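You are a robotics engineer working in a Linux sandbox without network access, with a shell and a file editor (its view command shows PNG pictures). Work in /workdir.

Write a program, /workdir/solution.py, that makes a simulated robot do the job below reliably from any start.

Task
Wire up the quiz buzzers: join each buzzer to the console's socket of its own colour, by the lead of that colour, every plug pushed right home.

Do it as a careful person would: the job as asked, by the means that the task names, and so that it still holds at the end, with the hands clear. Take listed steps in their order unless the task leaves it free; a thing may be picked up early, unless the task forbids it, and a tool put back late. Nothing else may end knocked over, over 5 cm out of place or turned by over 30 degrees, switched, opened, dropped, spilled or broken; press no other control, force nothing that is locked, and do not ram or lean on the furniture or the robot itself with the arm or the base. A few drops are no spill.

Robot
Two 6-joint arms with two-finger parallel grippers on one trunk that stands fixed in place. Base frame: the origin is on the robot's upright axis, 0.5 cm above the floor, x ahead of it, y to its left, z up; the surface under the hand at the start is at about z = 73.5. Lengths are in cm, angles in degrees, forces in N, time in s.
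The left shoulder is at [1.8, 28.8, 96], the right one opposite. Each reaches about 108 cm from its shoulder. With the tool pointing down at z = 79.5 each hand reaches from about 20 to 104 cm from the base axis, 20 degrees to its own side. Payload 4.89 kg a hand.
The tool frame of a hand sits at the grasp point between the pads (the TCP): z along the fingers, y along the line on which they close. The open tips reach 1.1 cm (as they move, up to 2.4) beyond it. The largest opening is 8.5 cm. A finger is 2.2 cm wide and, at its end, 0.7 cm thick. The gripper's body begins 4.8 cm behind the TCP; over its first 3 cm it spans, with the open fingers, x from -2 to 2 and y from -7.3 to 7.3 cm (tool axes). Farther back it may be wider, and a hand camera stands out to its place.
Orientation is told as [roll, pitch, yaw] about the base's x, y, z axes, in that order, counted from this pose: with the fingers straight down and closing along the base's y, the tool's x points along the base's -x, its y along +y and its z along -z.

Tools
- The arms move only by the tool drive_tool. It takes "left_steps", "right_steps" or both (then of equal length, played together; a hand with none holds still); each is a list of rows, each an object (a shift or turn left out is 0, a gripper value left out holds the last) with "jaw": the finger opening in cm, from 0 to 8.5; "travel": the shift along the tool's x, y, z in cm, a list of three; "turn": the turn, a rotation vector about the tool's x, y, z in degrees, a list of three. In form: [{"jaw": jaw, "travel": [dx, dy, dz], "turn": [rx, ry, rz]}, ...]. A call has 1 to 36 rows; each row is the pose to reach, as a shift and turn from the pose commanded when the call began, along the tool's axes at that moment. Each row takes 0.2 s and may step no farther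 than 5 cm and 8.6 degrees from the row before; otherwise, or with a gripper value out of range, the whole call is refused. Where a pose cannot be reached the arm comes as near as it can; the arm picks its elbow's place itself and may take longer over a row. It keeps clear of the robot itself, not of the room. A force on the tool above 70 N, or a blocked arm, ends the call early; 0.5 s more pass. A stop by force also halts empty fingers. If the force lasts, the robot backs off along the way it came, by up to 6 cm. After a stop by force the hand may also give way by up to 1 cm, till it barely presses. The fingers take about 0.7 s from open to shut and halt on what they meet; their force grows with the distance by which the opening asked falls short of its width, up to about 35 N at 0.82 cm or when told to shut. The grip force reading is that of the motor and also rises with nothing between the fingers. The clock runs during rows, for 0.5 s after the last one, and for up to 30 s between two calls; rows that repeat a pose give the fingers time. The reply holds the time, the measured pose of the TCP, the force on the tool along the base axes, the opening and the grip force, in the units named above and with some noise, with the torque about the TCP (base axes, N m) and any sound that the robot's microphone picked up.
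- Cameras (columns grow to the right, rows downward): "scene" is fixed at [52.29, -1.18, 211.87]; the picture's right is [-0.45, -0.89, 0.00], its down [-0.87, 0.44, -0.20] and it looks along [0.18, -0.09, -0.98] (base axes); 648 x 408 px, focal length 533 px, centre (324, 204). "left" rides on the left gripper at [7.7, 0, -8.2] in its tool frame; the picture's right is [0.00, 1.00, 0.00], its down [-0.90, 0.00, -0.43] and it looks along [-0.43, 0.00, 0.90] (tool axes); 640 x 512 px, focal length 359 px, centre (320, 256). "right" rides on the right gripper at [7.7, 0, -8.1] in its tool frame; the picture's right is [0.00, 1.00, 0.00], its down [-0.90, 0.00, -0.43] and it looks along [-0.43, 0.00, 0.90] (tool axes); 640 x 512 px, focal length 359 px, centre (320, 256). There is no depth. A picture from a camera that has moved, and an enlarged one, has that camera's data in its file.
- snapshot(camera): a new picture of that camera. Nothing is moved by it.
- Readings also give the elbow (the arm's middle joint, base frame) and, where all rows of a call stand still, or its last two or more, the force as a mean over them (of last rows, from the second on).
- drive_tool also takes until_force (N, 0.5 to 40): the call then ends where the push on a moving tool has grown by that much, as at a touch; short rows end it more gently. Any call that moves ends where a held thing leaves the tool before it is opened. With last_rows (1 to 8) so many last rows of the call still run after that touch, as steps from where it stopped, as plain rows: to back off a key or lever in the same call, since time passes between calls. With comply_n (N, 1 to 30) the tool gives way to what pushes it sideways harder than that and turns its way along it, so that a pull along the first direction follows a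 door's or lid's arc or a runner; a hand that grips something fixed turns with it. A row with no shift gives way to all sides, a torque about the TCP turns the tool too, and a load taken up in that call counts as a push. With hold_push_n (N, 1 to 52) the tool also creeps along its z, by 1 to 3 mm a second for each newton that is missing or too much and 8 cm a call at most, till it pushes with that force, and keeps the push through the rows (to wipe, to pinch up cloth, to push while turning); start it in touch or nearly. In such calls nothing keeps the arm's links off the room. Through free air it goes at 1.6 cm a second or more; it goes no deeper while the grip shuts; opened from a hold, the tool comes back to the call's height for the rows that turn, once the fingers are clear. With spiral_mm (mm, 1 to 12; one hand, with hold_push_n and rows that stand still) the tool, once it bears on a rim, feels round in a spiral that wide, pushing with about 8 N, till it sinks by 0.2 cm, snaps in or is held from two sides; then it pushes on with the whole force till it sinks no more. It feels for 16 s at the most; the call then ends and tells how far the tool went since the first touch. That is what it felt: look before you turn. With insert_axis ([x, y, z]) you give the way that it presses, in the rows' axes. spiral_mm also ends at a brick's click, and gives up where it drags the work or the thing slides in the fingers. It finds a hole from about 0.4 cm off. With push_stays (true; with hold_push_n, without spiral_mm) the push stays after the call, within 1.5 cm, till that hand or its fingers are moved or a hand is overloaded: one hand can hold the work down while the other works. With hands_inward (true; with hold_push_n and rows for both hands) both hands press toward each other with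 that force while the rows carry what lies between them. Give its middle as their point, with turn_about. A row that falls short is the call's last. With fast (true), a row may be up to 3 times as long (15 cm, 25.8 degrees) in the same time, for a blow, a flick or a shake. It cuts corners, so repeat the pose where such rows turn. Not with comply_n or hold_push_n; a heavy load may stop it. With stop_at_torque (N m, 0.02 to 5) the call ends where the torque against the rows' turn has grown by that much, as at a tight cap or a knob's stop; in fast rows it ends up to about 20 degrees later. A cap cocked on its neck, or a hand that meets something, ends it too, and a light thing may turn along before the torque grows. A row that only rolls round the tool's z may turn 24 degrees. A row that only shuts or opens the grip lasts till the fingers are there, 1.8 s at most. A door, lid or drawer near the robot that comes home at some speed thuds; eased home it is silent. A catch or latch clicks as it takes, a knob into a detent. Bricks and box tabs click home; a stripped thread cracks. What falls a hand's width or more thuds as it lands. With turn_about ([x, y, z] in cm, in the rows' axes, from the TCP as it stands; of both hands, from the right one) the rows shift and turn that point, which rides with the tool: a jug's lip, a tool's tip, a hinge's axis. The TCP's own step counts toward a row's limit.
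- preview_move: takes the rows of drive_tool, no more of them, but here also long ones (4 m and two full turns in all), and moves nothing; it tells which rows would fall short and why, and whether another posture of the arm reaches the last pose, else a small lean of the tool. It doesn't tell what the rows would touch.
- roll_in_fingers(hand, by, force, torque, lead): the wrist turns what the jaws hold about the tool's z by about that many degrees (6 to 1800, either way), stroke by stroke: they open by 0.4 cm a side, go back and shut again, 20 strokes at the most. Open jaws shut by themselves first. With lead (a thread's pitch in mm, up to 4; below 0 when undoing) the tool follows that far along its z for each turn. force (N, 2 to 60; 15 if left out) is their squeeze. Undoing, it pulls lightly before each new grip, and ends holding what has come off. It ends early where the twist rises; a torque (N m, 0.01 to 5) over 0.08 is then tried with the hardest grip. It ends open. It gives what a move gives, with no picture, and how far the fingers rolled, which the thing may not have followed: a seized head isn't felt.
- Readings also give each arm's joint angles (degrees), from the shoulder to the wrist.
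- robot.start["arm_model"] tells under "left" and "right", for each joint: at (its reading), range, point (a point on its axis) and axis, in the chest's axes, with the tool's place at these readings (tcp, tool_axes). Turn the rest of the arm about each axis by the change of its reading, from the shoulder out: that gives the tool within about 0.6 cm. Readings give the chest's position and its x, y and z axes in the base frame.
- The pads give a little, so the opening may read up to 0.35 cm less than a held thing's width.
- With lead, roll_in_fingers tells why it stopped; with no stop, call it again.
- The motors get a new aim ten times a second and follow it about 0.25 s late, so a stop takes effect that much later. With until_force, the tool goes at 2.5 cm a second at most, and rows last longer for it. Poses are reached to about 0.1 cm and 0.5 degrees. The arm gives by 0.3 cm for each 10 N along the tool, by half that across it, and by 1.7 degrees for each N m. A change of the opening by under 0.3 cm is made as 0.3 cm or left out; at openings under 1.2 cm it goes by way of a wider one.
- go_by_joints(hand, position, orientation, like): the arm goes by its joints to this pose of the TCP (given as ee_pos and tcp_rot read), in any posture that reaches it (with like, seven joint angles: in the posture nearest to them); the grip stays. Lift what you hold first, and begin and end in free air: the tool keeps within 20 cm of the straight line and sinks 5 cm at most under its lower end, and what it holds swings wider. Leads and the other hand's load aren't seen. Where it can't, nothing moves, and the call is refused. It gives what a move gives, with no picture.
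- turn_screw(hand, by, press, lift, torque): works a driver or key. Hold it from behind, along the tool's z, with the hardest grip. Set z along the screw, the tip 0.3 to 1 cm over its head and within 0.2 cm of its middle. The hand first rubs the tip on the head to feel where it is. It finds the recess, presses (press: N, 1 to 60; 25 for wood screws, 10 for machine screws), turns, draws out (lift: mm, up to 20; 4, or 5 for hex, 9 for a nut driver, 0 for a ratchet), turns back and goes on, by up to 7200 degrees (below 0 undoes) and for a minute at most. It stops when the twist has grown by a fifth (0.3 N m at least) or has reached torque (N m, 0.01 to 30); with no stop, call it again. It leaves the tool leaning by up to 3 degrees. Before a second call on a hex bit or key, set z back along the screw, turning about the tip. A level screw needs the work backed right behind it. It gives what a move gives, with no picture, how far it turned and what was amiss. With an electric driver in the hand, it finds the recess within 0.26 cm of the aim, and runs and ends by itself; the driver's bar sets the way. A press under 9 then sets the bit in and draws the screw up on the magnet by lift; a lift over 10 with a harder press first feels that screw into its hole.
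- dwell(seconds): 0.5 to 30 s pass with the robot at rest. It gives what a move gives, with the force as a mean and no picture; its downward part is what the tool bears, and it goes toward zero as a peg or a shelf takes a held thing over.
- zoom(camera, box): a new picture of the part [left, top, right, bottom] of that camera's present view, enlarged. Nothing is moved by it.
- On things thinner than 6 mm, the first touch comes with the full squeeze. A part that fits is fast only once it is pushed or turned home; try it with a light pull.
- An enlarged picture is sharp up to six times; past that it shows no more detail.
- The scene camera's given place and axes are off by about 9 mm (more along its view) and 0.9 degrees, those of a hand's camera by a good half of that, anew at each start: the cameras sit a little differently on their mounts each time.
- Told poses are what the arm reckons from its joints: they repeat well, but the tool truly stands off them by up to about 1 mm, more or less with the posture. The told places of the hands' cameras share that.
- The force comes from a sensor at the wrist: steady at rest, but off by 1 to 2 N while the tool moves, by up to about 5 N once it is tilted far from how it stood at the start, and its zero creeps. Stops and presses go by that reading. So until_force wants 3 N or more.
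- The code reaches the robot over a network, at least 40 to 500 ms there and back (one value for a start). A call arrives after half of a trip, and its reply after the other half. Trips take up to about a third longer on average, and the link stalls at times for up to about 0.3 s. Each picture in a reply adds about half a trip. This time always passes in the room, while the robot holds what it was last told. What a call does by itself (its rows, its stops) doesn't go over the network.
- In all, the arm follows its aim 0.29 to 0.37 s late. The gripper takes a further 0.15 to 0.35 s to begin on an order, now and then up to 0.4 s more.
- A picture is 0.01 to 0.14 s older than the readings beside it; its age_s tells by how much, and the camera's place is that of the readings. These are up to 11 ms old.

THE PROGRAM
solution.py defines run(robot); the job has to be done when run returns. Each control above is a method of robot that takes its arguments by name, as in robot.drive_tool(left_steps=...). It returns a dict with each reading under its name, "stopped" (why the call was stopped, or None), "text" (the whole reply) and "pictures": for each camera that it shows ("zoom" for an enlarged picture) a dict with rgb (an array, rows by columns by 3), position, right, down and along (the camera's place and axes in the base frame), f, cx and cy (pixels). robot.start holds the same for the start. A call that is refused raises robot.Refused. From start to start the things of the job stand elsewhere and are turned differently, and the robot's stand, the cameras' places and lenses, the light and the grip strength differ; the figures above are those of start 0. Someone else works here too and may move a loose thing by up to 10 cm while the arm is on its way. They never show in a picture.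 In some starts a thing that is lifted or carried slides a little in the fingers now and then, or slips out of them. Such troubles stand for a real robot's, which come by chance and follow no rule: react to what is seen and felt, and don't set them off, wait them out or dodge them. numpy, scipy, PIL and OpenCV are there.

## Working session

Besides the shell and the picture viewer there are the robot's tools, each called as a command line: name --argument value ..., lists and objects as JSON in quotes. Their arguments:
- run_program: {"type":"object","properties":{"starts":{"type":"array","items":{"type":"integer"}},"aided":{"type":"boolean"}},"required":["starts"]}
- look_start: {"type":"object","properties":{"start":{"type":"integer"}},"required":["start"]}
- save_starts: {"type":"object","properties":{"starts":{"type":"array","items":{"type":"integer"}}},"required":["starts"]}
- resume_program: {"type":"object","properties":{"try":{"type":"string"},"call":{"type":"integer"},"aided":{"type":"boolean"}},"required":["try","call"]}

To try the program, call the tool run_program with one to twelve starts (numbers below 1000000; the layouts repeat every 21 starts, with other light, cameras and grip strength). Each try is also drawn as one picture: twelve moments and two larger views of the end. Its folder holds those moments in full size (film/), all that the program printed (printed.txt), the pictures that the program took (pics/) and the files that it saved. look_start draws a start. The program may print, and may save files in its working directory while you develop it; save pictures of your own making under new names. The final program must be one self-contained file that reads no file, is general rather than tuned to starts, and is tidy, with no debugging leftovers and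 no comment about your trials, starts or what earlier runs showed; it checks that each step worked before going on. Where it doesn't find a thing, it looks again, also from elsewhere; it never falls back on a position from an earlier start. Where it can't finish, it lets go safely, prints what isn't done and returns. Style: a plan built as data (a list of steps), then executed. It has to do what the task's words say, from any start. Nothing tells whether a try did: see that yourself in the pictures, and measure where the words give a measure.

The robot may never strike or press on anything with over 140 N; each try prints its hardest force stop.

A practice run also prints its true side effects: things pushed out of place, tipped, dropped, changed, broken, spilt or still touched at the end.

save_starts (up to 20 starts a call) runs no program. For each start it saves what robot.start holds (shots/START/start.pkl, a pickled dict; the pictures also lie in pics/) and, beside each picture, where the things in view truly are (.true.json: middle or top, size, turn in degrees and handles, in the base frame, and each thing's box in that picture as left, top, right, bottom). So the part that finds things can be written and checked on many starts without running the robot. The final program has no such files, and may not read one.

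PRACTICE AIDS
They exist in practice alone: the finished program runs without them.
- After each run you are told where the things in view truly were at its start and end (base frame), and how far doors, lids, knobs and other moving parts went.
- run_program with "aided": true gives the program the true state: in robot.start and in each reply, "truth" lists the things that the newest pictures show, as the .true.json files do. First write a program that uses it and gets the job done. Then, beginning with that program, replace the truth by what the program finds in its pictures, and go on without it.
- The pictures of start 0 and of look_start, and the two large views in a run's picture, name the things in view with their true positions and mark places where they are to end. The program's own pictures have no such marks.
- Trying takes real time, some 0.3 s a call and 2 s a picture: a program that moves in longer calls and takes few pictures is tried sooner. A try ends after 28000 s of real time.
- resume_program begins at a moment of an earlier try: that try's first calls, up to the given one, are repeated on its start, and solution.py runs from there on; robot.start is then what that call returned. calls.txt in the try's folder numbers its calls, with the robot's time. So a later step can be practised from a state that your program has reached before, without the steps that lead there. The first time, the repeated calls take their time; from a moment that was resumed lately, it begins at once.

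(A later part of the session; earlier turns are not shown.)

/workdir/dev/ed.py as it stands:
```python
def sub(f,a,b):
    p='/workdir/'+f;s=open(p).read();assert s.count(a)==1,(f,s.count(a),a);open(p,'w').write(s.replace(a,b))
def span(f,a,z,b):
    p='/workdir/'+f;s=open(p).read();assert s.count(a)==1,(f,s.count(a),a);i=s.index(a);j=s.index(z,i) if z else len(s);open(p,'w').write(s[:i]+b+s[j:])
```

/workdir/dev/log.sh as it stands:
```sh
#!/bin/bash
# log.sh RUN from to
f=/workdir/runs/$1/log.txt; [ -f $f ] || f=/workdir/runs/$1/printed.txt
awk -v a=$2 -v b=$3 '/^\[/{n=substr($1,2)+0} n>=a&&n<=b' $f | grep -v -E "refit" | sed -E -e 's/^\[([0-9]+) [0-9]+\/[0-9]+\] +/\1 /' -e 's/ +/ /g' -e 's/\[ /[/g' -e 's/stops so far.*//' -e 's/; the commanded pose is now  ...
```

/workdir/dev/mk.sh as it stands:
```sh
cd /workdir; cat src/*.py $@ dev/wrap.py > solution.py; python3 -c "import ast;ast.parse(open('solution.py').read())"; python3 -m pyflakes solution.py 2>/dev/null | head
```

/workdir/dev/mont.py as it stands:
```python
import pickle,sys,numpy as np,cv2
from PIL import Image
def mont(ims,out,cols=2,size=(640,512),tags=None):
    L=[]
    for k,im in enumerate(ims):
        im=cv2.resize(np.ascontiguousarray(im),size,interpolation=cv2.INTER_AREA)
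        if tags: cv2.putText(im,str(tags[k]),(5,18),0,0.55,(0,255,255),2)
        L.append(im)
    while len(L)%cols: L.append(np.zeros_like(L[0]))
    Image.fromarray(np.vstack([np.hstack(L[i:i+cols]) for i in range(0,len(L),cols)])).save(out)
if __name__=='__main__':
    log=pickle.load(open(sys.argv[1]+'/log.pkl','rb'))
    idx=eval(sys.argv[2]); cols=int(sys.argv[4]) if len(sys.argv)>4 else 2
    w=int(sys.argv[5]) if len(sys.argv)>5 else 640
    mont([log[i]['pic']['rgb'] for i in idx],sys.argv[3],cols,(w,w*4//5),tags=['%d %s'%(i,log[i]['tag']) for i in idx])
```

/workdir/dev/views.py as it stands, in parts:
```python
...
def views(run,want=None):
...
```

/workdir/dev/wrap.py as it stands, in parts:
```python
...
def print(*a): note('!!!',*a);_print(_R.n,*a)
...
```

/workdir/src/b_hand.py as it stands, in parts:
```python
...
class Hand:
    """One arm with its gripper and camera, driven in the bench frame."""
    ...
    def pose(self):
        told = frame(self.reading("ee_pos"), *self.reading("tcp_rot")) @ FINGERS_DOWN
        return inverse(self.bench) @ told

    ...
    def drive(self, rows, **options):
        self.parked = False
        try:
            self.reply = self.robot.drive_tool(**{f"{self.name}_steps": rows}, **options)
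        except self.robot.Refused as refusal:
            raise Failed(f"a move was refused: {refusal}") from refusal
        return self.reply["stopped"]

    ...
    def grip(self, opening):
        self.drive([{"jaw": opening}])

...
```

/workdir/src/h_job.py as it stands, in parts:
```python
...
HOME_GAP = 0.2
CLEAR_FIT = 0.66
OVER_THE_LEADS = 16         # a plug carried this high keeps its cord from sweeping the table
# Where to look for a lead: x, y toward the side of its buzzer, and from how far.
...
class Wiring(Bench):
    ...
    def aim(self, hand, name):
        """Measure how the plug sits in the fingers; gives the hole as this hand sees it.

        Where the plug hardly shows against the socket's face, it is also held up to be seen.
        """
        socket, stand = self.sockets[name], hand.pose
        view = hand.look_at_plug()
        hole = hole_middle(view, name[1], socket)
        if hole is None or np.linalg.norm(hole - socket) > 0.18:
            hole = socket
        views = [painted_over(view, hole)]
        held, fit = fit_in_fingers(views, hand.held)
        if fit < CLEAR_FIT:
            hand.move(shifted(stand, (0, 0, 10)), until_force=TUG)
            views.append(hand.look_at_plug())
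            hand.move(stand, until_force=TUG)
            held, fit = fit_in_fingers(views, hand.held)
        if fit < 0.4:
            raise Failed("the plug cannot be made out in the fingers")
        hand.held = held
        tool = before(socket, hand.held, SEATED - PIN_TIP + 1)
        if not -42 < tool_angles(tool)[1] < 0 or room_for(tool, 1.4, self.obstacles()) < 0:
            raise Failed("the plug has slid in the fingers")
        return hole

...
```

run_program --starts '[114,117,120,6]' --aided true

```text
start 114: the program ran to its end; ended at 248 s after 89 calls; force stops 0; side effects: none; picture: runs/013_start114/film.png
truly, at the start (base frame, cm): red lead middle [73.7, -6.4, 74.6]; red jack plug middle [86.0, -7.3, 75.0], turned -103.0 degrees; red jack plug middle [85.2, -10.8, 75.0], turned -103.0 degrees; yellow lead middle [74.1, -12.6, 74.6]; yellow jack plug middle [86.3, -14.6, 75.0], turned -108.0 degrees; yellow jack plug middle [85.2, -18.0, 75.0], turned -108.0 degrees; green lead middle [71.5, 4.3, 74.6]; green jack plug middle [83.4, 0.9, 75.0], turned -114.0 degrees; green jack plug middle [81.9, -2.4, 75.0], turned -114.0 degrees; blue lead middle [66.0, -35.5, 74.6]; blue jack plug middle [78.4, -35.3, 75.0], turned -97.0 degrees; blue jack plug middle [77.9, -38.9, 75.0], turned -97.0 degrees; white lead middle [72.4, -19.4, 74.6]; white jack plug middle [84.6, -21.8, 75.0], turned -110.0 degrees; white jack plug middle [83.4, -25.2, 75.0], turned -110.0 degrees; purple lead middle [70.3, -27.6, 74.6]
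truly, at the end (base frame, cm): red lead middle [73.7, -6.4, 74.6]; red jack plug middle [86.0, -7.3, 75.0], turned -103.0 degrees; red jack plug middle [85.2, -10.8, 75.0], turned -103.0 degrees; yellow lead middle [74.4, 5.0, 75.6]; yellow jack plug middle [87.5, 12.6, 77.5], turned -103.0 degrees; yellow jack plug middle [79.1, -11.9, 75.0], turned -148.0 degrees; green lead middle [71.4, 4.1, 74.6]; green jack plug middle [83.4, 0.9, 75.0], turned -114.0 degrees; green jack plug middle [81.9, -2.3, 75.0], turned -113.0 degrees; blue lead middle [66.0, -35.5, 74.6]; blue jack plug middle [78.4, -35.3, 75.0], turned -97.0 degrees; blue jack plug middle [77.9, -38.9, 75.0], turned -97.0 degrees; white lead middle [72.3, -36.0, 76.2]; white jack plug middle [88.5, -28.2, 77.5], turned -103.0 degrees; white jack plug middle [73.2, -50.6, 77.5], turned -103.0 degrees; purple lead middle [70.2, -27.7, 74.6]
89 Not home: red buzzer plug, red console plug, yellow console plug, green buzzer plug, green console plug, blue buzzer plug, blue console plug, purple buzzer plug, purple console plug

start 117: the program ran to its end; ended at 261 s after 88 calls; force stops 0; side effects: none; picture: runs/013_start117/film.png
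truly, at the start (base frame, cm): red lead middle [68.8, 25.7, 73.9]; red jack plug middle [80.5, 28.8, 74.2], turned -83.0 degrees; red jack plug middle [81.4, 25.4, 74.2], turned -84.0 degrees; yellow lead middle [71.1, 18.1, 73.8]; yellow jack plug middle [82.8, 22.2, 74.2], turned -79.0 degrees; yellow jack plug middle [83.5, 18.7, 74.2], turned -79.0 degrees; green lead middle [71.1, 30.8, 74.0]; green jack plug middle [82.5, 35.6, 74.2], turned -75.0 degrees; green jack plug middle [83.2, 33.0, 74.2], turned -72.0 degrees; blue lead middle [68.5, -3.4, 73.8]; blue jack plug middle [80.4, 0.1, 74.2], turned -82.0 degrees; blue jack plug middle [80.9, -3.4, 74.2], turned -82.0 degrees; white lead middle [73.5, 12.5, 73.8]; white jack plug middle [85.5, 15.6, 74.2], turned -84.0 degrees; white jack plug middle [85.9, 12.0, 74.2], turned -84.0 degrees; purple lead middle [75.3, 6.1, 73.8]
truly, at the end (base frame, cm): red lead middle [68.8, 25.7, 73.9]; red jack plug middle [80.5, 28.9, 74.2], turned -83.0 degrees; red jack plug middle [81.4, 25.5, 74.2], turned -86.0 degrees; yellow lead middle [69.6, 37.6, 74.7]; yellow jack plug middle [79.1, 49.3, 76.7], turned -84.0 degrees; yellow jack plug middle [79.0, 22.6, 74.3], turned -139.0 degrees; green lead middle [71.1, 30.8, 73.9]; green jack plug middle [82.5, 35.6, 74.2], turned -75.0 degrees; green jack plug middle [83.2, 33.1, 74.2], turned -73.0 degrees; blue lead middle [68.5, -3.4, 73.8]; blue jack plug middle [80.4, 0.1, 74.2], turned -82.0 degrees; blue jack plug middle [80.9, -3.4, 74.2], turned -82.0 degrees; white lead middle [80.1, -1.7, 75.6]; white jack plug middle [93.0, 10.9, 76.7], turned -84.0 degrees; white jack plug middle [85.7, -15.2, 76.7], turned -84.0 degrees; purple lead middle [75.3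, 6.0, 73.8]
88 Not home: red buzzer plug, red console plug, yellow console plug, green buzzer plug, green console plug, blue buzzer plug, blue console plug, purple buzzer plug, purple console plug

start 120: the program ran to its end; ended at 277 s after 95 calls; force stops 0; side effects: none; picture: runs/013_start120/film.png
truly, at the start (base frame, cm): red lead middle [69.2, 0.3, 73.8]; red jack plug middle [81.5, -0.1, 74.2], turned -100.0 degrees; red jack plug middle [80.8, -3.7, 74.2], turned -100.0 degrees; yellow lead middle [68.9, -8.6, 73.8]; yellow jack plug middle [81.3, -7.4, 74.2], turned -93.0 degrees; yellow jack plug middle [81.1, -11.0, 74.2], turned -93.0 degrees; green lead middle [68.6, 6.8, 73.8]; green jack plug middle [81.0, 7.3, 74.2], turned -96.0 degrees; green jack plug middle [80.6, 3.8, 74.2], turned -96.0 degrees; blue lead middle [66.6, -30.7, 73.8]; blue jack plug middle [78.9, -29.1, 74.2], turned -91.0 degrees; blue jack plug middle [78.8, -32.7, 74.2], turned -91.0 degrees; white lead middle [65.2, -14.6, 73.8]; white jack plug middle [77.6, -14.4, 74.2], turned -97.0 degrees; white jack plug middle [77.1, -17.9, 74.2], turned -97.0 degrees; purple lead middle [70.3, -22.1, 73.8]
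truly, at the end (base frame, cm): red lead middle [69.2, 0.3, 73.8]; red jack plug middle [81.5, -0.1, 74.2], turned -100.0 degrees; red jack plug middle [80.8, -3.6, 74.2], turned -102.0 degrees; yellow lead middle [68.4, 10.5, 74.7]; yellow jack plug middle [79.7, 19.7, 76.7], turned -93.0 degrees; yellow jack plug middle [76.2, -5.1, 74.2], turned -143.0 degrees; green lead middle [68.1, 5.6, 73.8]; green jack plug middle [80.2, 7.5, 74.2], turned -90.0 degrees; green jack plug middle [80.6, 3.8, 74.2], turned -95.0 degrees; blue lead middle [66.5, -30.1, 73.8]; blue jack plug middle [78.9, -29.1, 74.2], turned -91.0 degrees; blue jack plug middle [78.6, -32.8, 74.2], turned -94.0 degrees; white lead middle [72.8, -30.8, 75.4]; white jack plug middle [87.6, -20.4, 76.7], turned -93.0 degrees; white jack plug middle [76.2, -45.0, 76.7], turned -94.0 degrees; purple lead middle [70.3, -22.2, 73.8]
95 Not home: red buzzer plug, red console plug, yellow console plug, green buzzer plug, green console plug, blue buzzer plug, blue console plug, purple buzzer plug, purple console plug

start 6: the program ran to its end; ended at 301 s after 92 calls; force stops 0; side effects: none; picture: runs/013_start6/film.png
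truly, at the start (base frame, cm): red lead middle [70.0, -11.4, 75.1]; red jack plug middle [82.4, -10.5, 75.5], turned -95.0 degrees; red jack plug middle [82.1, -14.1, 75.5], turned -95.0 degrees; yellow lead middle [69.7, -16.8, 75.1]; yellow jack plug middle [82.1, -17.7, 75.5], turned -103.0 degrees; yellow jack plug middle [81.3, -21.2, 75.5], turned -103.0 degrees; green lead middle [72.9, -2.7, 75.1]; green jack plug middle [85.2, -3.6, 75.5], turned -103.0 degrees; green jack plug middle [84.4, -7.1, 75.5], turned -103.0 degrees; blue lead middle [65.4, -37.2, 75.1]; blue jack plug middle [77.7, -38.7, 75.5], turned -105.0 degrees; blue jack plug middle [76.7, -42.1, 75.5], turned -105.0 degrees; white lead middle [68.4, -23.7, 75.1]; white jack plug middle [80.8, -24.9, 75.5], turned -104.0 degrees; white jack plug middle [79.9, -28.3, 75.5], turned -104.0 degrees; purple lead middle [68.0, -30.4, 75.1]
truly, at the end (base frame, cm): red lead middle [70.1, -11.2, 75.1]; red jack plug middle [82.4, -10.5, 75.5], turned -95.0 degrees; red jack plug middle [82.1, -13.9, 75.6], turned -98.0 degrees; yellow lead middle [73.0, 1.2, 76.0]; yellow jack plug middle [85.1, 9.3, 78.0], turned -103.0 degrees; yellow jack plug middle [78.0, -16.0, 75.6], turned -157.0 degrees; green lead middle [72.5, -3.5, 75.1]; green jack plug middle [84.7, -3.4, 75.6], turned -98.0 degrees; green jack plug middle [84.4, -7.1, 75.6], turned -103.0 degrees; blue lead middle [65.5, -36.6, 75.1]; blue jack plug middle [77.7, -38.7, 75.6], turned -105.0 degrees; blue jack plug middle [76.6, -42.1, 75.5], turned -108.0 degrees; white lead middle [69.9, -39.3, 76.7]; white jack plug middle [86.1, -31.5, 78.0], turned -103.0 degrees; white jack plug middle [70.8, -53.9, 78.0], turned -103.0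 degrees; purple lead middle [67.8, -30.8, 75.1]
92 Not home: red buzzer plug, red console plug, yellow console plug, green buzzer plug, green console plug, blue buzzer plug, blue console plug, purple buzzer plug, purple console plug
```

```bash
cd /workdir/dev; for r in 114 117 120 6; do echo $r; sh log.sh 013_start$r 0 100 150 | grep -B6 -A3 " aim (" | grep -E "best_fit|aim \(|until: 40"; done; python3 - <<'E'
from views import *
L=[]
for r in (114,117,120,6):
    L+=list(views('013_start%d'%r,lambda d:d['tag'].startswith('look_at')).items())[:6]
mont([v.rgb[:,100:540] for n,v in L],'/workdir/out/a.png',8,(240,280),[str(n) for n,v in L])
E
```

```text
114
36 best_fit [-0.34 0.03 0.06 4.69 0.64] 0.64
39 best_fit [-0.01 0.03 -0. -0.5 0.32] 0.67
39 aim (buzzer, white) [0. -0. 0.01] [-16.05 -32.42 3.07 -0.35 0.72] bite 1.85
41 r 23 {until: 40} [-11.87 -32.45 5.15] [0.1 -16.1 -0.3] F [-25.3 -2.9 0.8] w 1.43 heard: snap
56 best_fit [-0.23 0.03 0.14 0.68 0.26] 0.77
59 best_fit [-0.21 0.03 0.15 1.12 0.21] 0.65
59 aim (console, white) [0. -0.01 0.01] [-6.37 -7.1 3.21 1.03 0.3 ] bite 2.30
61 r 23 {until: 40} [-1.75 -7.24 4.95] [-0.3 -17.2 -0. ] F [-3.4 -3.1 0.4] w 1.43 stopped in row 23 : FORCE heard: snap
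78 best_fit [0.19 -0.03 -0.15 -2.01 0.14] 0.74
81 best_fit [0.26 -0.03 -0.2 -2.21 0.11] 0.74
81 aim (buzzer, yellow) [0. 0.01 0. ] [-15.99 32.39 2.95 -2.56 0.15] bite 1.15
83 l 22 {until: 40} [-11.64 32.43 5.27] [-0.1 -13.7 0. ] F [-33.3 2.4 1.1] w 1.43 heard: snap
117
35 best_fit [0.24 -0.02 -0.16 -0.94 -0.31] 0.60
38 best_fit [0.36 -0.03 -0.23 -2.02 -0.26] 0.65
38 aim (buzzer, white) [0. -0.01 0.01] [-15.6 -32.45 2.99 -2.03 0.29] bite 0.50
40 r 23 {until: 40} [-12.56 -32.33 5.34] [-0.3 -14.5 -0. ] F [-32.4 -2.5 2. ] w 1.45 heard: snap
56 best_fit [-0.23 -0.02 -0.01 0.63 -0.12] 0.74
59 best_fit [-0.08 -0. -0.13 -0.08 0.16] 0.74
59 aim (console, white) [0. -0. 0.] [-6.27 -7.27 3.06 -0.39 0.22] bite 1.75
61 l 22 {until: 40} [-1.61 -7.21 5.22] [0.6 -16.4 -0.3] F [-4.3 3.2 1.8] w 1.45 stopped in row 22 : FORCE heard: snap
77 best_fit [0.09 -0.02 -0.03 -0.35 -0.1 ] 0.69
80 best_fit [0.29 -0. -0.16 -1.29 0.04] 0.71
80 aim (buzzer, yellow) [0. -0.01 0.02] [-15.96 32.4 2.95 -1.41 0.12] bite 1.20
82 l 22 {until: 40} [-12.09 32.37 5.25] [0. -14.8 -0.1] F [-27.4 2.2 -0.3] w 1.45 heard: snap
120
42 best_fit [-0.42 0.02 0.09 6.65 -0.04] 0.58
45 best_fit [-0.05 0.04 0.05 0.11 0.24] 0.63
45 aim (buzzer, white) [0. 0.02 -0.01] [-16.2 -32.36 3.37 -0.01 0.29] bite 1.95
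47 r 23 {until: 40} [-11.89 -32.42 5.11] [-0.2 -16.5 0. ] F [-26.3 0.5 2.1] w 1.45 heard: snap
62 best_fit [0.12 0.03 0.01 0.26 0.17] 0.71
65 best_fit [0.1 0.03 0.02 0.29 0.18] 0.70
65 aim (console, white) [0. -0.02 0. ] [-6.07 -7.12 3.21 -0.02 0.32] bite 2.15
67 r 23 {until: 40} [-1.7 -7.21 5.1 ] [-0.1 -17.1 -0.1] F [-31.2 0.1 2.4] w 1.45 heard: snap
84 best_fit [0.06 -0.04 0.01 -0.51 -0.15] 0.74
87 best_fit [0.17 -0.04 -0.06 -0.86 -0.18] 0.72
87 aim (buzzer, yellow) [0. 0.02 -0.01] [-15.91 32.47 3.07 -1.05 -0.58] bite 1.40
89 l 23 {until: 40} [-11.94 32.46 5.2 ] [-0. -15.4 0.1] F [-26.8 0.8 1.8] w 1.45 heard: snap
6
36 best_fit [0.03 -0.01 -0.07 0.72 1.26] 0.59
39 best_fit [0.18 -0.06 -0.11 -1.67 0.08] 0.63
39 aim (buzzer, white) [0. -0. -0.01] [-16. -32.4 3.22 -1.39 0.17] bite 1.45
41 r 22 {until: 40} [-11.87 -32.32 5.31] [-0.1 -15.3 -0.2] F [-27.2 -2.3 2.4] w 1.44 heard: snap
59 best_fit [0.29 -0.06 -0.19 -1.12 -0.21] 0.79
62 best_fit [0.29 -0.06 -0.18 -1.09 -0.26] 0.78
62 aim (console, white) [0. 0.01 -0. ] [-5.97 -7.25 2.94 -0.98 -0.27] bite 0.20
64 r 22 {until: 40} [-1.66 -7.1 5.6 ] [-0.3 -15.5 0. ] F [-24.8 -4.9 2.6] w 1.44 heard: snap
81 best_fit [-0.17 -0.01 0.06 0.72 0.07] 0.73
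84 best_fit [0.33 -0.01 -0.25 -1.81 -0.01] 0.74
84 aim (buzzer, yellow) [0. 0.01 -0.01] [-15.84 32.32 2.86 -1.64 0.01] bite 1.15
86 l 22 {until: 40} [-11.67 32.43 5.3 ] [-0.2 -15. -0.1] F [-27. 1.6 -1.4] w 1.44 heard: snap
```

View /workdir/out/a.png

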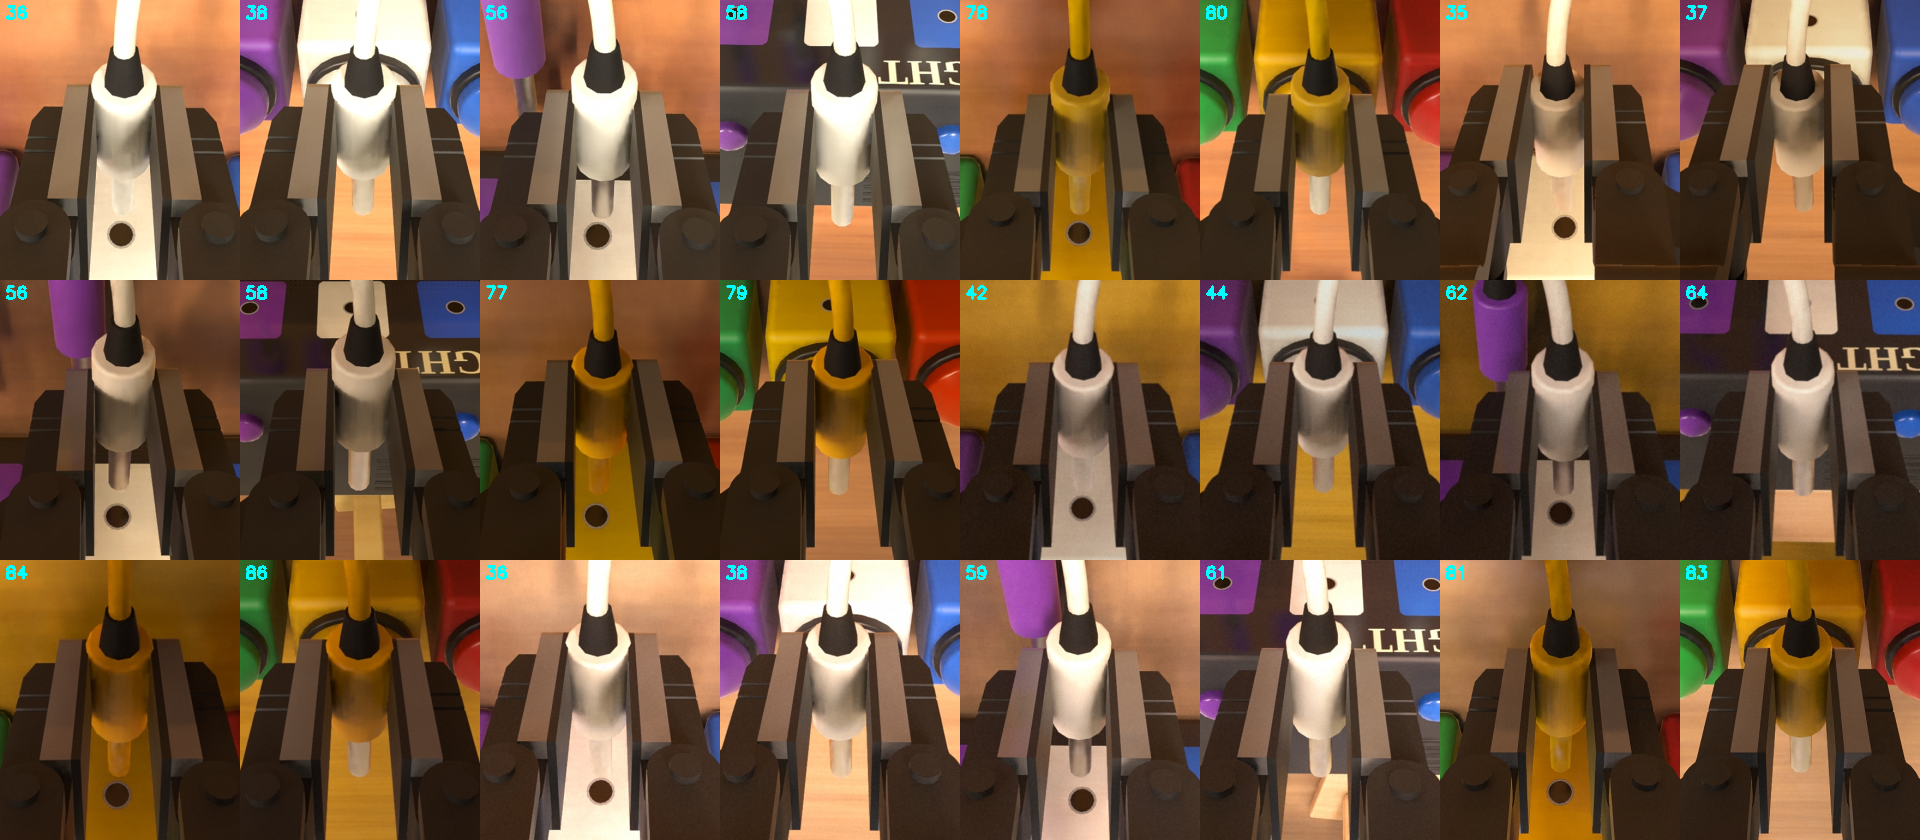

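```bash
cd /workdir/dev; python3 - <<'E'
from ed import *
sub('src/h_job.py','CLEAR_FIT = 0.66\n','CLEAR_FIT = {"buzzer": 0.68, "console": 0.58}\n')
sub('src/h_job.py','if fit < CLEAR_FIT:','if fit < CLEAR_FIT[name[0]]:')
E
cat > trouble.py <<'E'
_move=Hand.move;_rng=[];_drops=[0]
def _m(s,*w,**o):
    import sys
    if not _rng: _rng.append(np.random.default_rng(int(abs(s.robot.start['left_ee_pos'][0])*100)))
    if sys._getframe(1).f_code.co_name=='carry' and len(w)>4 and _drops[0]<4 and _rng[0].random()<0.3:
        _drops[0]+=1;k=_rng[0].integers(1,len(w));_move(s,*w[:k],**o);s.grip(2.2);s.drive([{}]*2);s.grip(0)
        print('DROP at',s.pose[:3,3].round(0));return 'dropped'
    return _move(s,*w,**o)
Hand.move=_m
E
sh mk.sh dev/trouble.py
```

```text
(no output)
```

run_program --starts '[125,126,127,128,129,130,131,132,133]' --aided true

```text
start 125: the program ran to its end; ended at 1066 s after 396 calls; force stops 0; side effects: none; picture: runs/014_start125/film.png
truly, at the start (base frame, cm): red lead middle [67.5, 9.6, 73.5]; red jack plug middle [79.8, 10.6, 73.9], turned -94.0 degrees; red jack plug middle [79.6, 7.0, 73.9], turned -94.0 degrees; yellow lead middle [65.7, 1.4, 73.5]; yellow jack plug middle [78.0, 2.9, 73.9], turned -92.0 degrees; yellow jack plug middle [77.9, -0.7, 73.9], turned -92.0 degrees; green lead middle [67.2, 15.4, 73.5]; green jack plug middle [79.4, 17.8, 73.9], turned -87.0 degrees; green jack plug middle [79.6, 14.2, 73.9], turned -87.0 degrees; blue lead middle [69.0, -20.7, 73.5]; blue jack plug middle [81.1, -18.2, 73.9], turned -87.0 degrees; blue jack plug middle [81.3, -21.8, 73.9], turned -87.0 degrees; white lead middle [68.7, -5.5, 73.5]; white jack plug middle [81.0, -3.8, 73.9], turned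 -90.0 degrees; white jack plug middle [81.0, -7.3, 73.9], turned -90.0 degrees; purple lead middle [82.8, -21.3, 74.0]
truly, at the end (base frame, cm): red lead middle [75.0, 22.4, 76.1]; red jack plug middle [78.3, 37.3, 76.4], turned -90.0 degrees; red jack plug middle [88.1, 10.0, 76.4], turned -91.0 degrees; yellow lead middle [75.7, 15.0, 75.9]; yellow jack plug middle [78.2, 30.5, 76.4], turned -90.0 degrees; yellow jack plug middle [88.0, 0.4, 76.4], turned -91.0 degrees; green lead middle [72.8, 12.3, 74.7]; green jack plug middle [78.2, 23.7, 76.4], turned -90.0 degrees; green jack plug middle [88.0, 5.2, 76.4], turned -91.0 degrees; blue lead middle [73.8, -15.3, 74.9]; blue jack plug middle [88.0, -4.4, 76.4], turned -90.0 degrees; blue jack plug middle [77.8, -27.5, 76.4], turned -90.0 degrees; white lead middle [73.8, -19.5, 75.6]; white jack plug middle [87.9, -9.2, 76.4], turned -90.0 degrees; white jack plug middle [77.8, -34.3, 76.4], turned -91.0 degrees; purple lead middle [74.5, -25.9, 75.7]
68 DROP at [-15.  32.  18.]
68 connect buzzer red - the lead slipped out of the fingers
83 connect buzzer red - the plug has slid in the fingers
147 DROP at [-15.  19.  18.]
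147 connect buzzer yellow - the lead slipped out of the fingers
160 DROP at [-13.  19.  18.]
160 connect buzzer yellow - the lead slipped out of the fingers
173 DROP at [-17.  26.  18.]
173 connect buzzer yellow - the lead slipped out of the fingers
396 All twelve plugs are home.

start 126: the program ran to its end; ended at 1102 s after 386 calls; force stops 0; side effects: none; picture: runs/014_start126/film.png
truly, at the start (base frame, cm): red lead middle [69.7, -0.8, 73.4]; red jack plug middle [82.1, -0.7, 73.8], turned -98.0 degrees; red jack plug middle [81.6, -4.3, 73.8], turned -98.0 degrees; yellow lead middle [69.8, -7.4, 73.4]; yellow jack plug middle [82.1, -8.9, 73.8], turned -105.0 degrees; yellow jack plug middle [81.1, -12.3, 73.8], turned -105.0 degrees; green lead middle [73.3, 6.3, 73.4]; green jack plug middle [85.7, 5.5, 73.8], turned -102.0 degrees; green jack plug middle [85.0, 2.0, 73.8], turned -102.0 degrees; blue lead middle [74.7, -30.0, 73.5]; blue jack plug middle [86.8, -33.1, 73.8], turned -120.0 degrees; blue jack plug middle [85.0, -36.2, 73.8], turned -120.0 degrees; white lead middle [70.3, -15.0, 73.4]; white jack plug middle [82.7, -16.1, 73.8], turned -103.0 degrees; white jack plug middle [81.8, -19.6, 73.8], turned -103.0 degrees; purple lead middle [64.7, -27.1, 73.4]
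truly, at the end (base frame, cm): red lead middle [80.6, 11.4, 76.0]; red jack plug middle [86.8, 25.1, 76.3], turned -102.0 degrees; red jack plug middle [90.9, -3.5, 76.3], turned -102.0 degrees; yellow lead middle [79.8, 3.9, 75.9]; yellow jack plug middle [85.4, 18.5, 76.3], turned -102.0 degrees; yellow jack plug middle [88.9, -12.9, 76.3], turned -103.0 degrees; green lead middle [76.5, 1.8, 74.6]; green jack plug middle [84.0, 11.8, 76.3], turned -102.0 degrees; green jack plug middle [89.9, -8.2, 76.3], turned -102.0 degrees; blue lead middle [71.7, -25.8, 74.7]; blue jack plug middle [87.9, -17.6, 76.3], turned -102.0 degrees; blue jack plug middle [73.3, -38.2, 76.3], turned -102.0 degrees; white lead middle [71.0, -29.6, 75.5]; white jack plug middle [86.9, -22.3, 76.3], turned -102.0 degrees; white jack plug middle [71.8, -44.9, 76.3], turned -102.0 degrees; purple lead middle [70.0, -36.2, 75.6]
68 DROP at [-19.  19.   5.]
68 set_aside console green - the lead slipped out of the fingers
197 DROP at [-18. -25.   9.]
197 connect buzzer blue - the lead slipped out of the fingers
298 connect console purple - the plug is not home
386 All twelve plugs are home.

start 127: the program ran to its end; ended at 1066 s after 383 calls; force stops 0; side effects: none; picture: runs/014_start127/film.png
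truly, at the start (base frame, cm): red lead middle [63.2, 35.0, 74.8]; red jack plug middle [74.7, 39.4, 75.2], turned -78.0 degrees; red jack plug middle [75.5, 35.9, 75.2], turned -78.0 degrees; yellow lead middle [66.4, 28.4, 74.8]; yellow jack plug middle [78.0, 32.7, 75.2], turned -78.0 degrees; yellow jack plug middle [78.8, 29.2, 75.2], turned -78.0 degrees; green lead middle [57.1, 42.8, 74.8]; green jack plug middle [69.1, 45.8, 75.2], turned -84.0 degrees; green jack plug middle [69.5, 42.3, 75.2], turned -84.0 degrees; blue lead middle [73.1, 9.1, 74.8]; blue jack plug middle [85.4, 11.2, 75.2], turned -89.0 degrees; blue jack plug middle [85.4, 7.6, 75.2], turned -89.0 degrees; white lead middle [68.1, 21.7, 74.8]; white jack plug middle [79.6, 26.2, 75.2], turned -77.0 degrees; white jack plug middle [80.4, 22.7, 75.2], turned -77.0 degrees; purple lead middle [64.6, 13.7, 74.8]
truly, at the end (base frame, cm): red lead middle [68.0, 49.5, 77.4]; red jack plug middle [67.9, 64.6, 77.7], turned -77.0 degrees; red jack plug middle [83.6, 40.3, 77.7], turned -78.0 degrees; yellow lead middle [70.4, 42.3, 77.2]; yellow jack plug middle [69.4, 58.0, 77.7], turned -77.0 degrees; yellow jack plug middle [85.7, 30.9, 77.6], turned -78.0 degrees; green lead middle [68.3, 39.1, 76.0]; green jack plug middle [70.9, 51.4, 77.7], turned -77.0 degrees; green jack plug middle [84.7, 35.6, 77.6], turned -77.0 degrees; blue lead middle [74.8, 13.2, 76.0]; blue jack plug middle [86.7, 26.2, 77.6], turned -77.0 degrees; blue jack plug middle [82.1, 1.4, 77.6], turned -77.0 degrees; white lead middle [76.4, 7.6, 76.7]; white jack plug middle [87.8, 21.6, 77.6], turned -77.0 degrees; white jack plug middle [83.6, -5.2, 77.7], turned -78.0 degrees; purple lead middle [78.4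, 1.9, 77.0]
40 DROP at [-16.  22.   9.]
40 connect buzzer green - the lead slipped out of the fingers
54 DROP at [-17.  26.   9.]
54 connect buzzer green - the lead slipped out of the fingers
184 DROP at [-16. -21.   5.]
184 connect buzzer blue - the lead slipped out of the fingers
199 DROP at [-17. -21.  12.]
199 connect buzzer blue - the lead slipped out of the fingers
221 connect buzzer blue - the plug has slid in the fingers
383 All twelve plugs are home.

start 128: the program ran to its end; ended at 1185 s after 383 calls; force stops 0; side effects: none; picture: runs/014_start128/film.png
truly, at the start (base frame, cm): red lead middle [67.5, 26.8, 74.9]; red jack plug middle [79.7, 29.3, 75.2], turned -84.0 degrees; red jack plug middle [79.8, 25.6, 75.2], turned -89.0 degrees; yellow lead middle [70.1, 19.6, 74.8]; yellow jack plug middle [82.3, 21.7, 75.2], turned -89.0 degrees; yellow jack plug middle [82.3, 18.1, 75.2], turned -89.0 degrees; green lead middle [75.0, 31.3, 74.8]; green jack plug middle [85.5, 37.7, 75.2], turned -68.0 degrees; green jack plug middle [87.1, 34.4, 75.2], turned -68.0 degrees; blue lead middle [70.6, -2.6, 74.8]; blue jack plug middle [82.6, 0.5, 75.2], turned -83.0 degrees; blue jack plug middle [83.0, -3.0, 75.2], turned -83.0 degrees; white lead middle [69.8, 11.9, 74.8]; white jack plug middle [81.9, 14.3, 75.2], turned -87.0 degrees; white jack plug middle [82.1, 10.8, 75.2], turned -87.0 degrees; purple lead middle [71.2, 4.8, 74.8]
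truly, at the end (base frame, cm): red lead middle [74.1, 39.8, 77.4]; red jack plug middle [76.0, 55.4, 77.6], turned -84.0 degrees; red jack plug middle [88.3, 29.2, 77.7], turned -85.0 degrees; yellow lead middle [75.5, 33.0, 77.2]; yellow jack plug middle [76.6, 48.7, 77.7], turned -85.0 degrees; yellow jack plug middle [89.2, 19.7, 77.6], turned -85.0 degrees; green lead middle [72.9, 30.0, 76.0]; green jack plug middle [77.2, 41.9, 77.6], turned -85.0 degrees; green jack plug middle [88.7, 24.5, 77.6], turned -85.0 degrees; blue lead middle [76.0, 3.6, 76.0]; blue jack plug middle [89.6, 14.9, 77.6], turned -85.0 degrees; blue jack plug middle [81.7, -9.1, 77.6], turned -85.0 degrees; white lead middle [76.8, -2.2, 76.7]; white jack plug middle [90.0, 10.1, 77.6], turned -85.0 degrees; white jack plug middle [82.2, -15.8, 77.7], turned -85.0 degrees; purple lead middle [78.1, -8.1, 77.0]
43 DROP at [-19.  24.   8.]
43 connect buzzer green - the lead slipped out of the fingers
57 DROP at [-16.  26.   9.]
57 connect buzzer green - the lead slipped out of the fingers
88 DROP at [-8. 16.  5.]
88 set_aside console green - the lead slipped out of the fingers
132 DROP at [-9. 14.  9.]
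132 connect console red - the lead slipped out of the fingers
143 connect console red - the lead was caught on its way
383 All twelve plugs are home.

start 129: the program ran to its end; ended at 1258 s after 395 calls; force stops 0; side effects: none; picture: runs/014_start129/film.png
truly, at the start (base frame, cm): red lead middle [69.9, 3.2, 74.2]; red jack plug middle [82.2, 3.2, 74.6], turned -98.0 degrees; red jack plug middle [81.7, -0.4, 74.6], turned -98.0 degrees; yellow lead middle [71.4, -4.4, 74.2]; yellow jack plug middle [83.8, -4.5, 74.6], turned -99.0 degrees; yellow jack plug middle [83.2, -8.1, 74.6], turned -99.0 degrees; green lead middle [73.9, 10.9, 74.2]; green jack plug middle [86.3, 10.1, 74.6], turned -102.0 degrees; green jack plug middle [85.5, 6.6, 74.6], turned -102.0 degrees; blue lead middle [78.3, -25.1, 74.2]; blue jack plug middle [89.4, -30.3, 74.6], turned -123.0 degrees; blue jack plug middle [87.6, -33.5, 74.6], turned -124.0 degrees; white lead middle [65.8, -10.9, 74.2]; white jack plug middle [78.2, -11.3, 74.6], turned -100.0 degrees; white jack plug middle [77.5, -14.9, 74.6], turned -100.0 degrees; purple lead middle [71.0, -18.3, 74.4]
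truly, at the end (base frame, cm): red lead middle [80.5, 15.3, 76.6]; red jack plug middle [86.1, 29.3, 77.1], turned -99.0 degrees; red jack plug middle [91.7, 0.9, 77.1], turned -99.0 degrees; yellow lead middle [80.3, 7.6, 76.8]; yellow jack plug middle [85.1, 22.6, 77.1], turned -99.0 degrees; yellow jack plug middle [90.2, -8.5, 77.1], turned -100.0 degrees; green lead middle [77.0, 5.6, 75.5]; green jack plug middle [84.0, 15.9, 77.1], turned -99.0 degrees; green jack plug middle [91.0, -3.8, 77.1], turned -99.0 degrees; blue lead middle [73.5, -21.0, 75.5]; blue jack plug middle [89.5, -13.3, 77.1], turned -99.0 degrees; blue jack plug middle [75.9, -34.6, 77.1], turned -99.0 degrees; white lead middle [72.9, -26.8, 76.1]; white jack plug middle [88.7, -18.1, 77.1], turned -99.0 degrees; white jack plug middle [74.9, -41.4, 77.1], turned -99.0 degrees; purple lead middle [72.7, -32.8, 76.4]
99 DROP at [-16.  19.   9.]
99 connect console red - the lead slipped out of the fingers
149 DROP at [-10.   8.  18.]
149 connect buzzer yellow - the lead slipped out of the fingers
154 connect buzzer yellow - no plug was found that can be taken
158 connect buzzer yellow - no plug was found that can be taken
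162 connect buzzer yellow - no plug was found that can be taken
239 DROP at [-15. -20.   5.]
239 set_aside console blue - the lead slipped out of the fingers
341 DROP at [-18. -13.   9.]
341 connect console blue - the lead slipped out of the fingers
362 connect console blue - the plug is not home
395 All twelve plugs are home.

start 130: the program ran to its end; ended at 1267 s after 410 calls; force stops 0; side effects: none; picture: runs/014_start130/film.png
truly, at the start (base frame, cm): red lead middle [67.1, -14.6, 75.2]; red jack plug middle [79.5, -14.7, 75.6], turned -99.0 degrees; red jack plug middle [78.9, -18.3, 75.6], turned -99.0 degrees; yellow lead middle [66.5, -20.8, 75.2]; yellow jack plug middle [78.8, -22.1, 75.6], turned -105.0 degrees; yellow jack plug middle [77.9, -25.6, 75.6], turned -105.0 degrees; green lead middle [71.0, -6.9, 75.2]; green jack plug middle [83.3, -8.5, 75.6], turned -106.0 degrees; green jack plug middle [82.3, -11.9, 75.6], turned -106.0 degrees; blue lead middle [73.2, -48.9, 78.8]; blue jack plug middle [84.2, -49.9, 75.6], turned -106.0 degrees; blue jack plug middle [83.2, -53.4, 75.6], turned -106.0 degrees; white lead middle [64.3, -27.2, 75.2]; white jack plug middle [76.6, -29.0, 75.6], turned -107.0 degrees; white jack plug middle [75.6, -32.4, 75.6], turned -107.0 degrees; purple lead middle [59.4, -36.8, 75.2]
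truly, at the end (base frame, cm): red lead middle [77.6, -2.1, 77.7]; red jack plug middle [84.4, 11.3, 78.0], turned -104.0 degrees; red jack plug middle [87.2, -17.5, 78.0], turned -105.0 degrees; yellow lead middle [76.4, -9.6, 77.6]; yellow jack plug middle [82.7, 4.8, 78.0], turned -104.0 degrees; yellow jack plug middle [84.8, -26.8, 78.0], turned -105.0 degrees; green lead middle [73.0, -11.5, 76.4]; green jack plug middle [81.0, -1.8, 78.0], turned -104.0 degrees; green jack plug middle [86.0, -22.1, 78.0], turned -105.0 degrees; blue lead middle [66.6, -37.3, 76.9]; blue jack plug middle [83.6, -31.4, 78.0], turned -104.0 degrees; blue jack plug middle [68.0, -51.3, 78.0], turned -105.0 degrees; white lead middle [65.7, -43.5, 77.7]; white jack plug middle [82.4, -36.1, 78.0], turned -104.0 degrees; white jack plug middle [66.3, -57.9, 78.0], turned -105.0 degrees; purple lead middle [65.0, -49.2, 77.6]
142 DROP at [-13.  18.  18.]
142 connect buzzer yellow - the lead slipped out of the fingers
261 DROP at [-16. -29.  16.]
261 connect buzzer white - the lead slipped out of the fingers
268 connect buzzer white - the plug is no longer where it was
275 connect buzzer white - the plug is no longer where it was
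282 connect buzzer white - the plug is no longer where it was
289 connect buzzer white - the plug is no longer where it was
296 connect buzzer white - the plug is no longer where it was
303 connect buzzer white - the plug is no longer where it was
310 connect buzzer white - the plug is no longer where it was
359 connect buzzer white - the lead was caught on its way
410 All twelve plugs are home.

start 131: the program ran to its end; ended at 1217 s after 409 calls; force stops 0; side effects: none; picture: runs/014_start131/film.png
truly, at the start (base frame, cm): red lead middle [65.7, 6.6, 74.4]; red jack plug middle [77.6, 9.6, 74.8], turned -84.0 degrees; red jack plug middle [78.0, 6.0, 74.8], turned -84.0 degrees; yellow lead middle [68.1, 1.1, 74.5]; yellow jack plug middle [81.0, 2.1, 74.8], turned -92.0 degrees; yellow jack plug middle [79.5, -1.6, 74.8], turned -89.0 degrees; green lead middle [82.4, 16.7, 74.4]; green jack plug middle [93.3, 23.0, 74.8], turned -78.0 degrees; green jack plug middle [94.0, 19.5, 74.8], turned -78.0 degrees; blue lead middle [76.0, -19.0, 74.5]; blue jack plug middle [88.3, -20.7, 74.8], turned -104.0 degrees; blue jack plug middle [87.3, -23.9, 74.8], turned -108.0 degrees; white lead middle [65.9, -5.4, 74.4]; white jack plug middle [77.9, -4.7, 74.8], turned -96.0 degrees; white jack plug middle [78.2, -8.6, 74.8], turned -99.0 degrees; purple lead middle [71.3, -15.0, 74.5]
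truly, at the end (base frame, cm): red lead middle [75.3, 21.2, 76.8]; red jack plug middle [78.3, 36.0, 77.3], turned -89.0 degrees; red jack plug middle [88.7, 9.0, 77.3], turned -89.0 degrees; yellow lead middle [76.2, 13.6, 76.6]; yellow jack plug middle [78.4, 29.2, 77.3], turned -89.0 degrees; yellow jack plug middle [88.9, -0.6, 77.2], turned -90.0 degrees; green lead middle [74.3, 10.2, 75.4]; green jack plug middle [78.5, 22.4, 77.2], turned -89.0 degrees; green jack plug middle [88.8, 4.2, 77.2], turned -89.0 degrees; blue lead middle [75.0, -16.7, 75.7]; blue jack plug middle [88.9, -5.4, 77.2], turned -89.0 degrees; blue jack plug middle [79.3, -28.8, 77.2], turned -89.0 degrees; white lead middle [75.2, -20.8, 76.5]; white jack plug middle [89.0, -10.2, 77.3], turned -89.0 degrees; white jack plug middle [79.4, -35.5, 77.3], turned -90.0 degrees; purple lead middle [75.7, -27.6, 76.6]
137 DROP at [-9.  4.  9.]
137 connect console yellow - the lead slipped out of the fingers
151 DROP at [-8.  5.  9.]
151 connect console yellow - the lead slipped out of the fingers
165 DROP at [-7.  3.  9.]
165 connect console yellow - the lead slipped out of the fingers
189 connect console yellow - the plug is not home
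243 DROP at [-10. -19.   5.]
243 set_aside console blue - the lead slipped out of the fingers
409 All twelve plugs are home.

start 132: the program ran to its end; ended at 1029 s after 364 calls; force stops 0; side effects: none; picture: runs/014_start132/film.png
truly, at the start (base frame, cm): red lead middle [70.0, -11.4, 74.9]; red jack plug middle [82.4, -10.5, 75.3], turned -95.0 degrees; red jack plug middle [82.1, -14.1, 75.3], turned -95.0 degrees; yellow lead middle [69.7, -16.8, 74.9]; yellow jack plug middle [82.1, -17.7, 75.3], turned -103.0 degrees; yellow jack plug middle [81.3, -21.2, 75.3], turned -103.0 degrees; green lead middle [72.9, -2.7, 74.9]; green jack plug middle [85.2, -3.6, 75.3], turned -103.0 degrees; green jack plug middle [84.4, -7.1, 75.3], turned -103.0 degrees; blue lead middle [65.4, -37.2, 74.9]; blue jack plug middle [77.7, -38.7, 75.3], turned -105.0 degrees; blue jack plug middle [76.7, -42.1, 75.3], turned -105.0 degrees; white lead middle [68.4, -23.7, 74.9]; white jack plug middle [80.8, -24.9, 75.3], turned -104.0 degrees; white jack plug middle [79.9, -28.3, 75.3], turned -104.0 degrees; purple lead middle [68.0, -30.4, 74.9]
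truly, at the end (base frame, cm): red lead middle [80.2, 2.3, 77.5]; red jack plug middle [86.6, 16.0, 77.8], turned -102.0 degrees; red jack plug middle [90.4, -12.7, 77.8], turned -103.0 degrees; yellow lead middle [79.3, -5.2, 77.4]; yellow jack plug middle [85.1, 9.3, 77.8], turned -102.0 degrees; yellow jack plug middle [88.2, -22.1, 77.8], turned -103.0 degrees; green lead middle [76.0, -7.3, 76.1]; green jack plug middle [83.6, 2.7, 77.8], turned -103.0 degrees; green jack plug middle [89.3, -17.4, 77.8], turned -103.0 degrees; blue lead middle [70.8, -33.4, 76.2]; blue jack plug middle [87.2, -26.8, 77.8], turned -103.0 degrees; blue jack plug middle [72.3, -47.2, 77.8], turned -103.0 degrees; white lead middle [69.8, -39.2, 76.9]; white jack plug middle [86.1, -31.5, 77.8], turned -103.0 degrees; white jack plug middle [70.8, -53.8, 77.8], turned -103.0 degrees; purple lead middle [69.2, -45.2, 77.2]
35 DROP at [-23.  26.   5.]
35 connect buzzer green - the lead slipped out of the fingers
49 DROP at [-18.  27.   9.]
49 connect buzzer green - the lead slipped out of the fingers
81 DROP at [-24.  21.   5.]
81 set_aside console green - the lead slipped out of the fingers
95 DROP at [-24.  20.   5.]
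95 set_aside console green - the lead slipped out of the fingers
364 All twelve plugs are home.

start 133: the program ran to its end; ended at 1174 s after 364 calls; force stops 0; side effects: none; picture: runs/014_start133/film.png
truly, at the start (base frame, cm): red lead middle [71.8, -1.5, 75.1]; red jack plug middle [84.2, -2.3, 75.5], turned -102.0 degrees; red jack plug middle [83.4, -5.8, 75.5], turned -102.0 degrees; yellow lead middle [67.3, -6.5, 75.1]; yellow jack plug middle [79.5, -8.5, 75.5], turned -108.0 degrees; yellow jack plug middle [78.4, -12.0, 75.5], turned -108.0 degrees; green lead middle [71.1, 5.7, 75.1]; green jack plug middle [83.5, 4.8, 75.5], turned -103.0 degrees; green jack plug middle [82.7, 1.3, 75.5], turned -103.0 degrees; blue lead middle [63.3, -28.4, 75.1]; blue jack plug middle [75.7, -29.4, 75.5], turned -103.0 degrees; blue jack plug middle [74.9, -32.9, 75.5], turned -103.0 degrees; white lead middle [66.1, -14.3, 75.1]; white jack plug middle [78.4, -15.7, 75.5], turned -105.0 degrees; white jack plug middle [77.5, -19.1, 75.5], turned -105.0 degrees; purple lead middle [64.4, -21.7, 75.1]
truly, at the end (base frame, cm): red lead middle [78.5, 11.0, 77.5]; red jack plug middle [84.8, 24.7, 78.0], turned -101.0 degrees; red jack plug middle [89.2, -3.9, 78.0], turned -102.0 degrees; yellow lead middle [78.1, 3.2, 77.7]; yellow jack plug middle [83.4, 18.1, 78.0], turned -101.0 degrees; yellow jack plug middle [87.3, -13.3, 78.0], turned -102.0 degrees; green lead middle [74.7, 1.4, 76.3]; green jack plug middle [82.1, 11.4, 78.0], turned -101.0 degrees; green jack plug middle [88.3, -8.6, 78.0], turned -102.0 degrees; blue lead middle [70.1, -25.0, 76.4]; blue jack plug middle [86.4, -18.0, 78.0], turned -101.0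 degrees; blue jack plug middle [72.0, -38.8, 78.0], turned -102.0 degrees; white lead middle [69.3, -30.8, 77.0]; white jack plug middle [85.4, -22.7, 78.0], turned -101.0 degrees; white jack plug middle [70.5, -45.4, 78.0], turned -102.0 degrees; purple lead middle [68.8, -36.8, 77.4]
36 DROP at [-16.  19.   9.]
36 connect buzzer green - the lead slipped out of the fingers
71 DROP at [-16.  18.   5.]
71 set_aside console green - the lead slipped out of the fingers
117 DROP at [-16.  19.   9.]
117 connect console red - the lead slipped out of the fingers
148 DROP at [-23.  19.   9.]
148 connect console green - the lead slipped out of the fingers
169 connect console green - the plug is not home
364 All twelve plugs are home.
```

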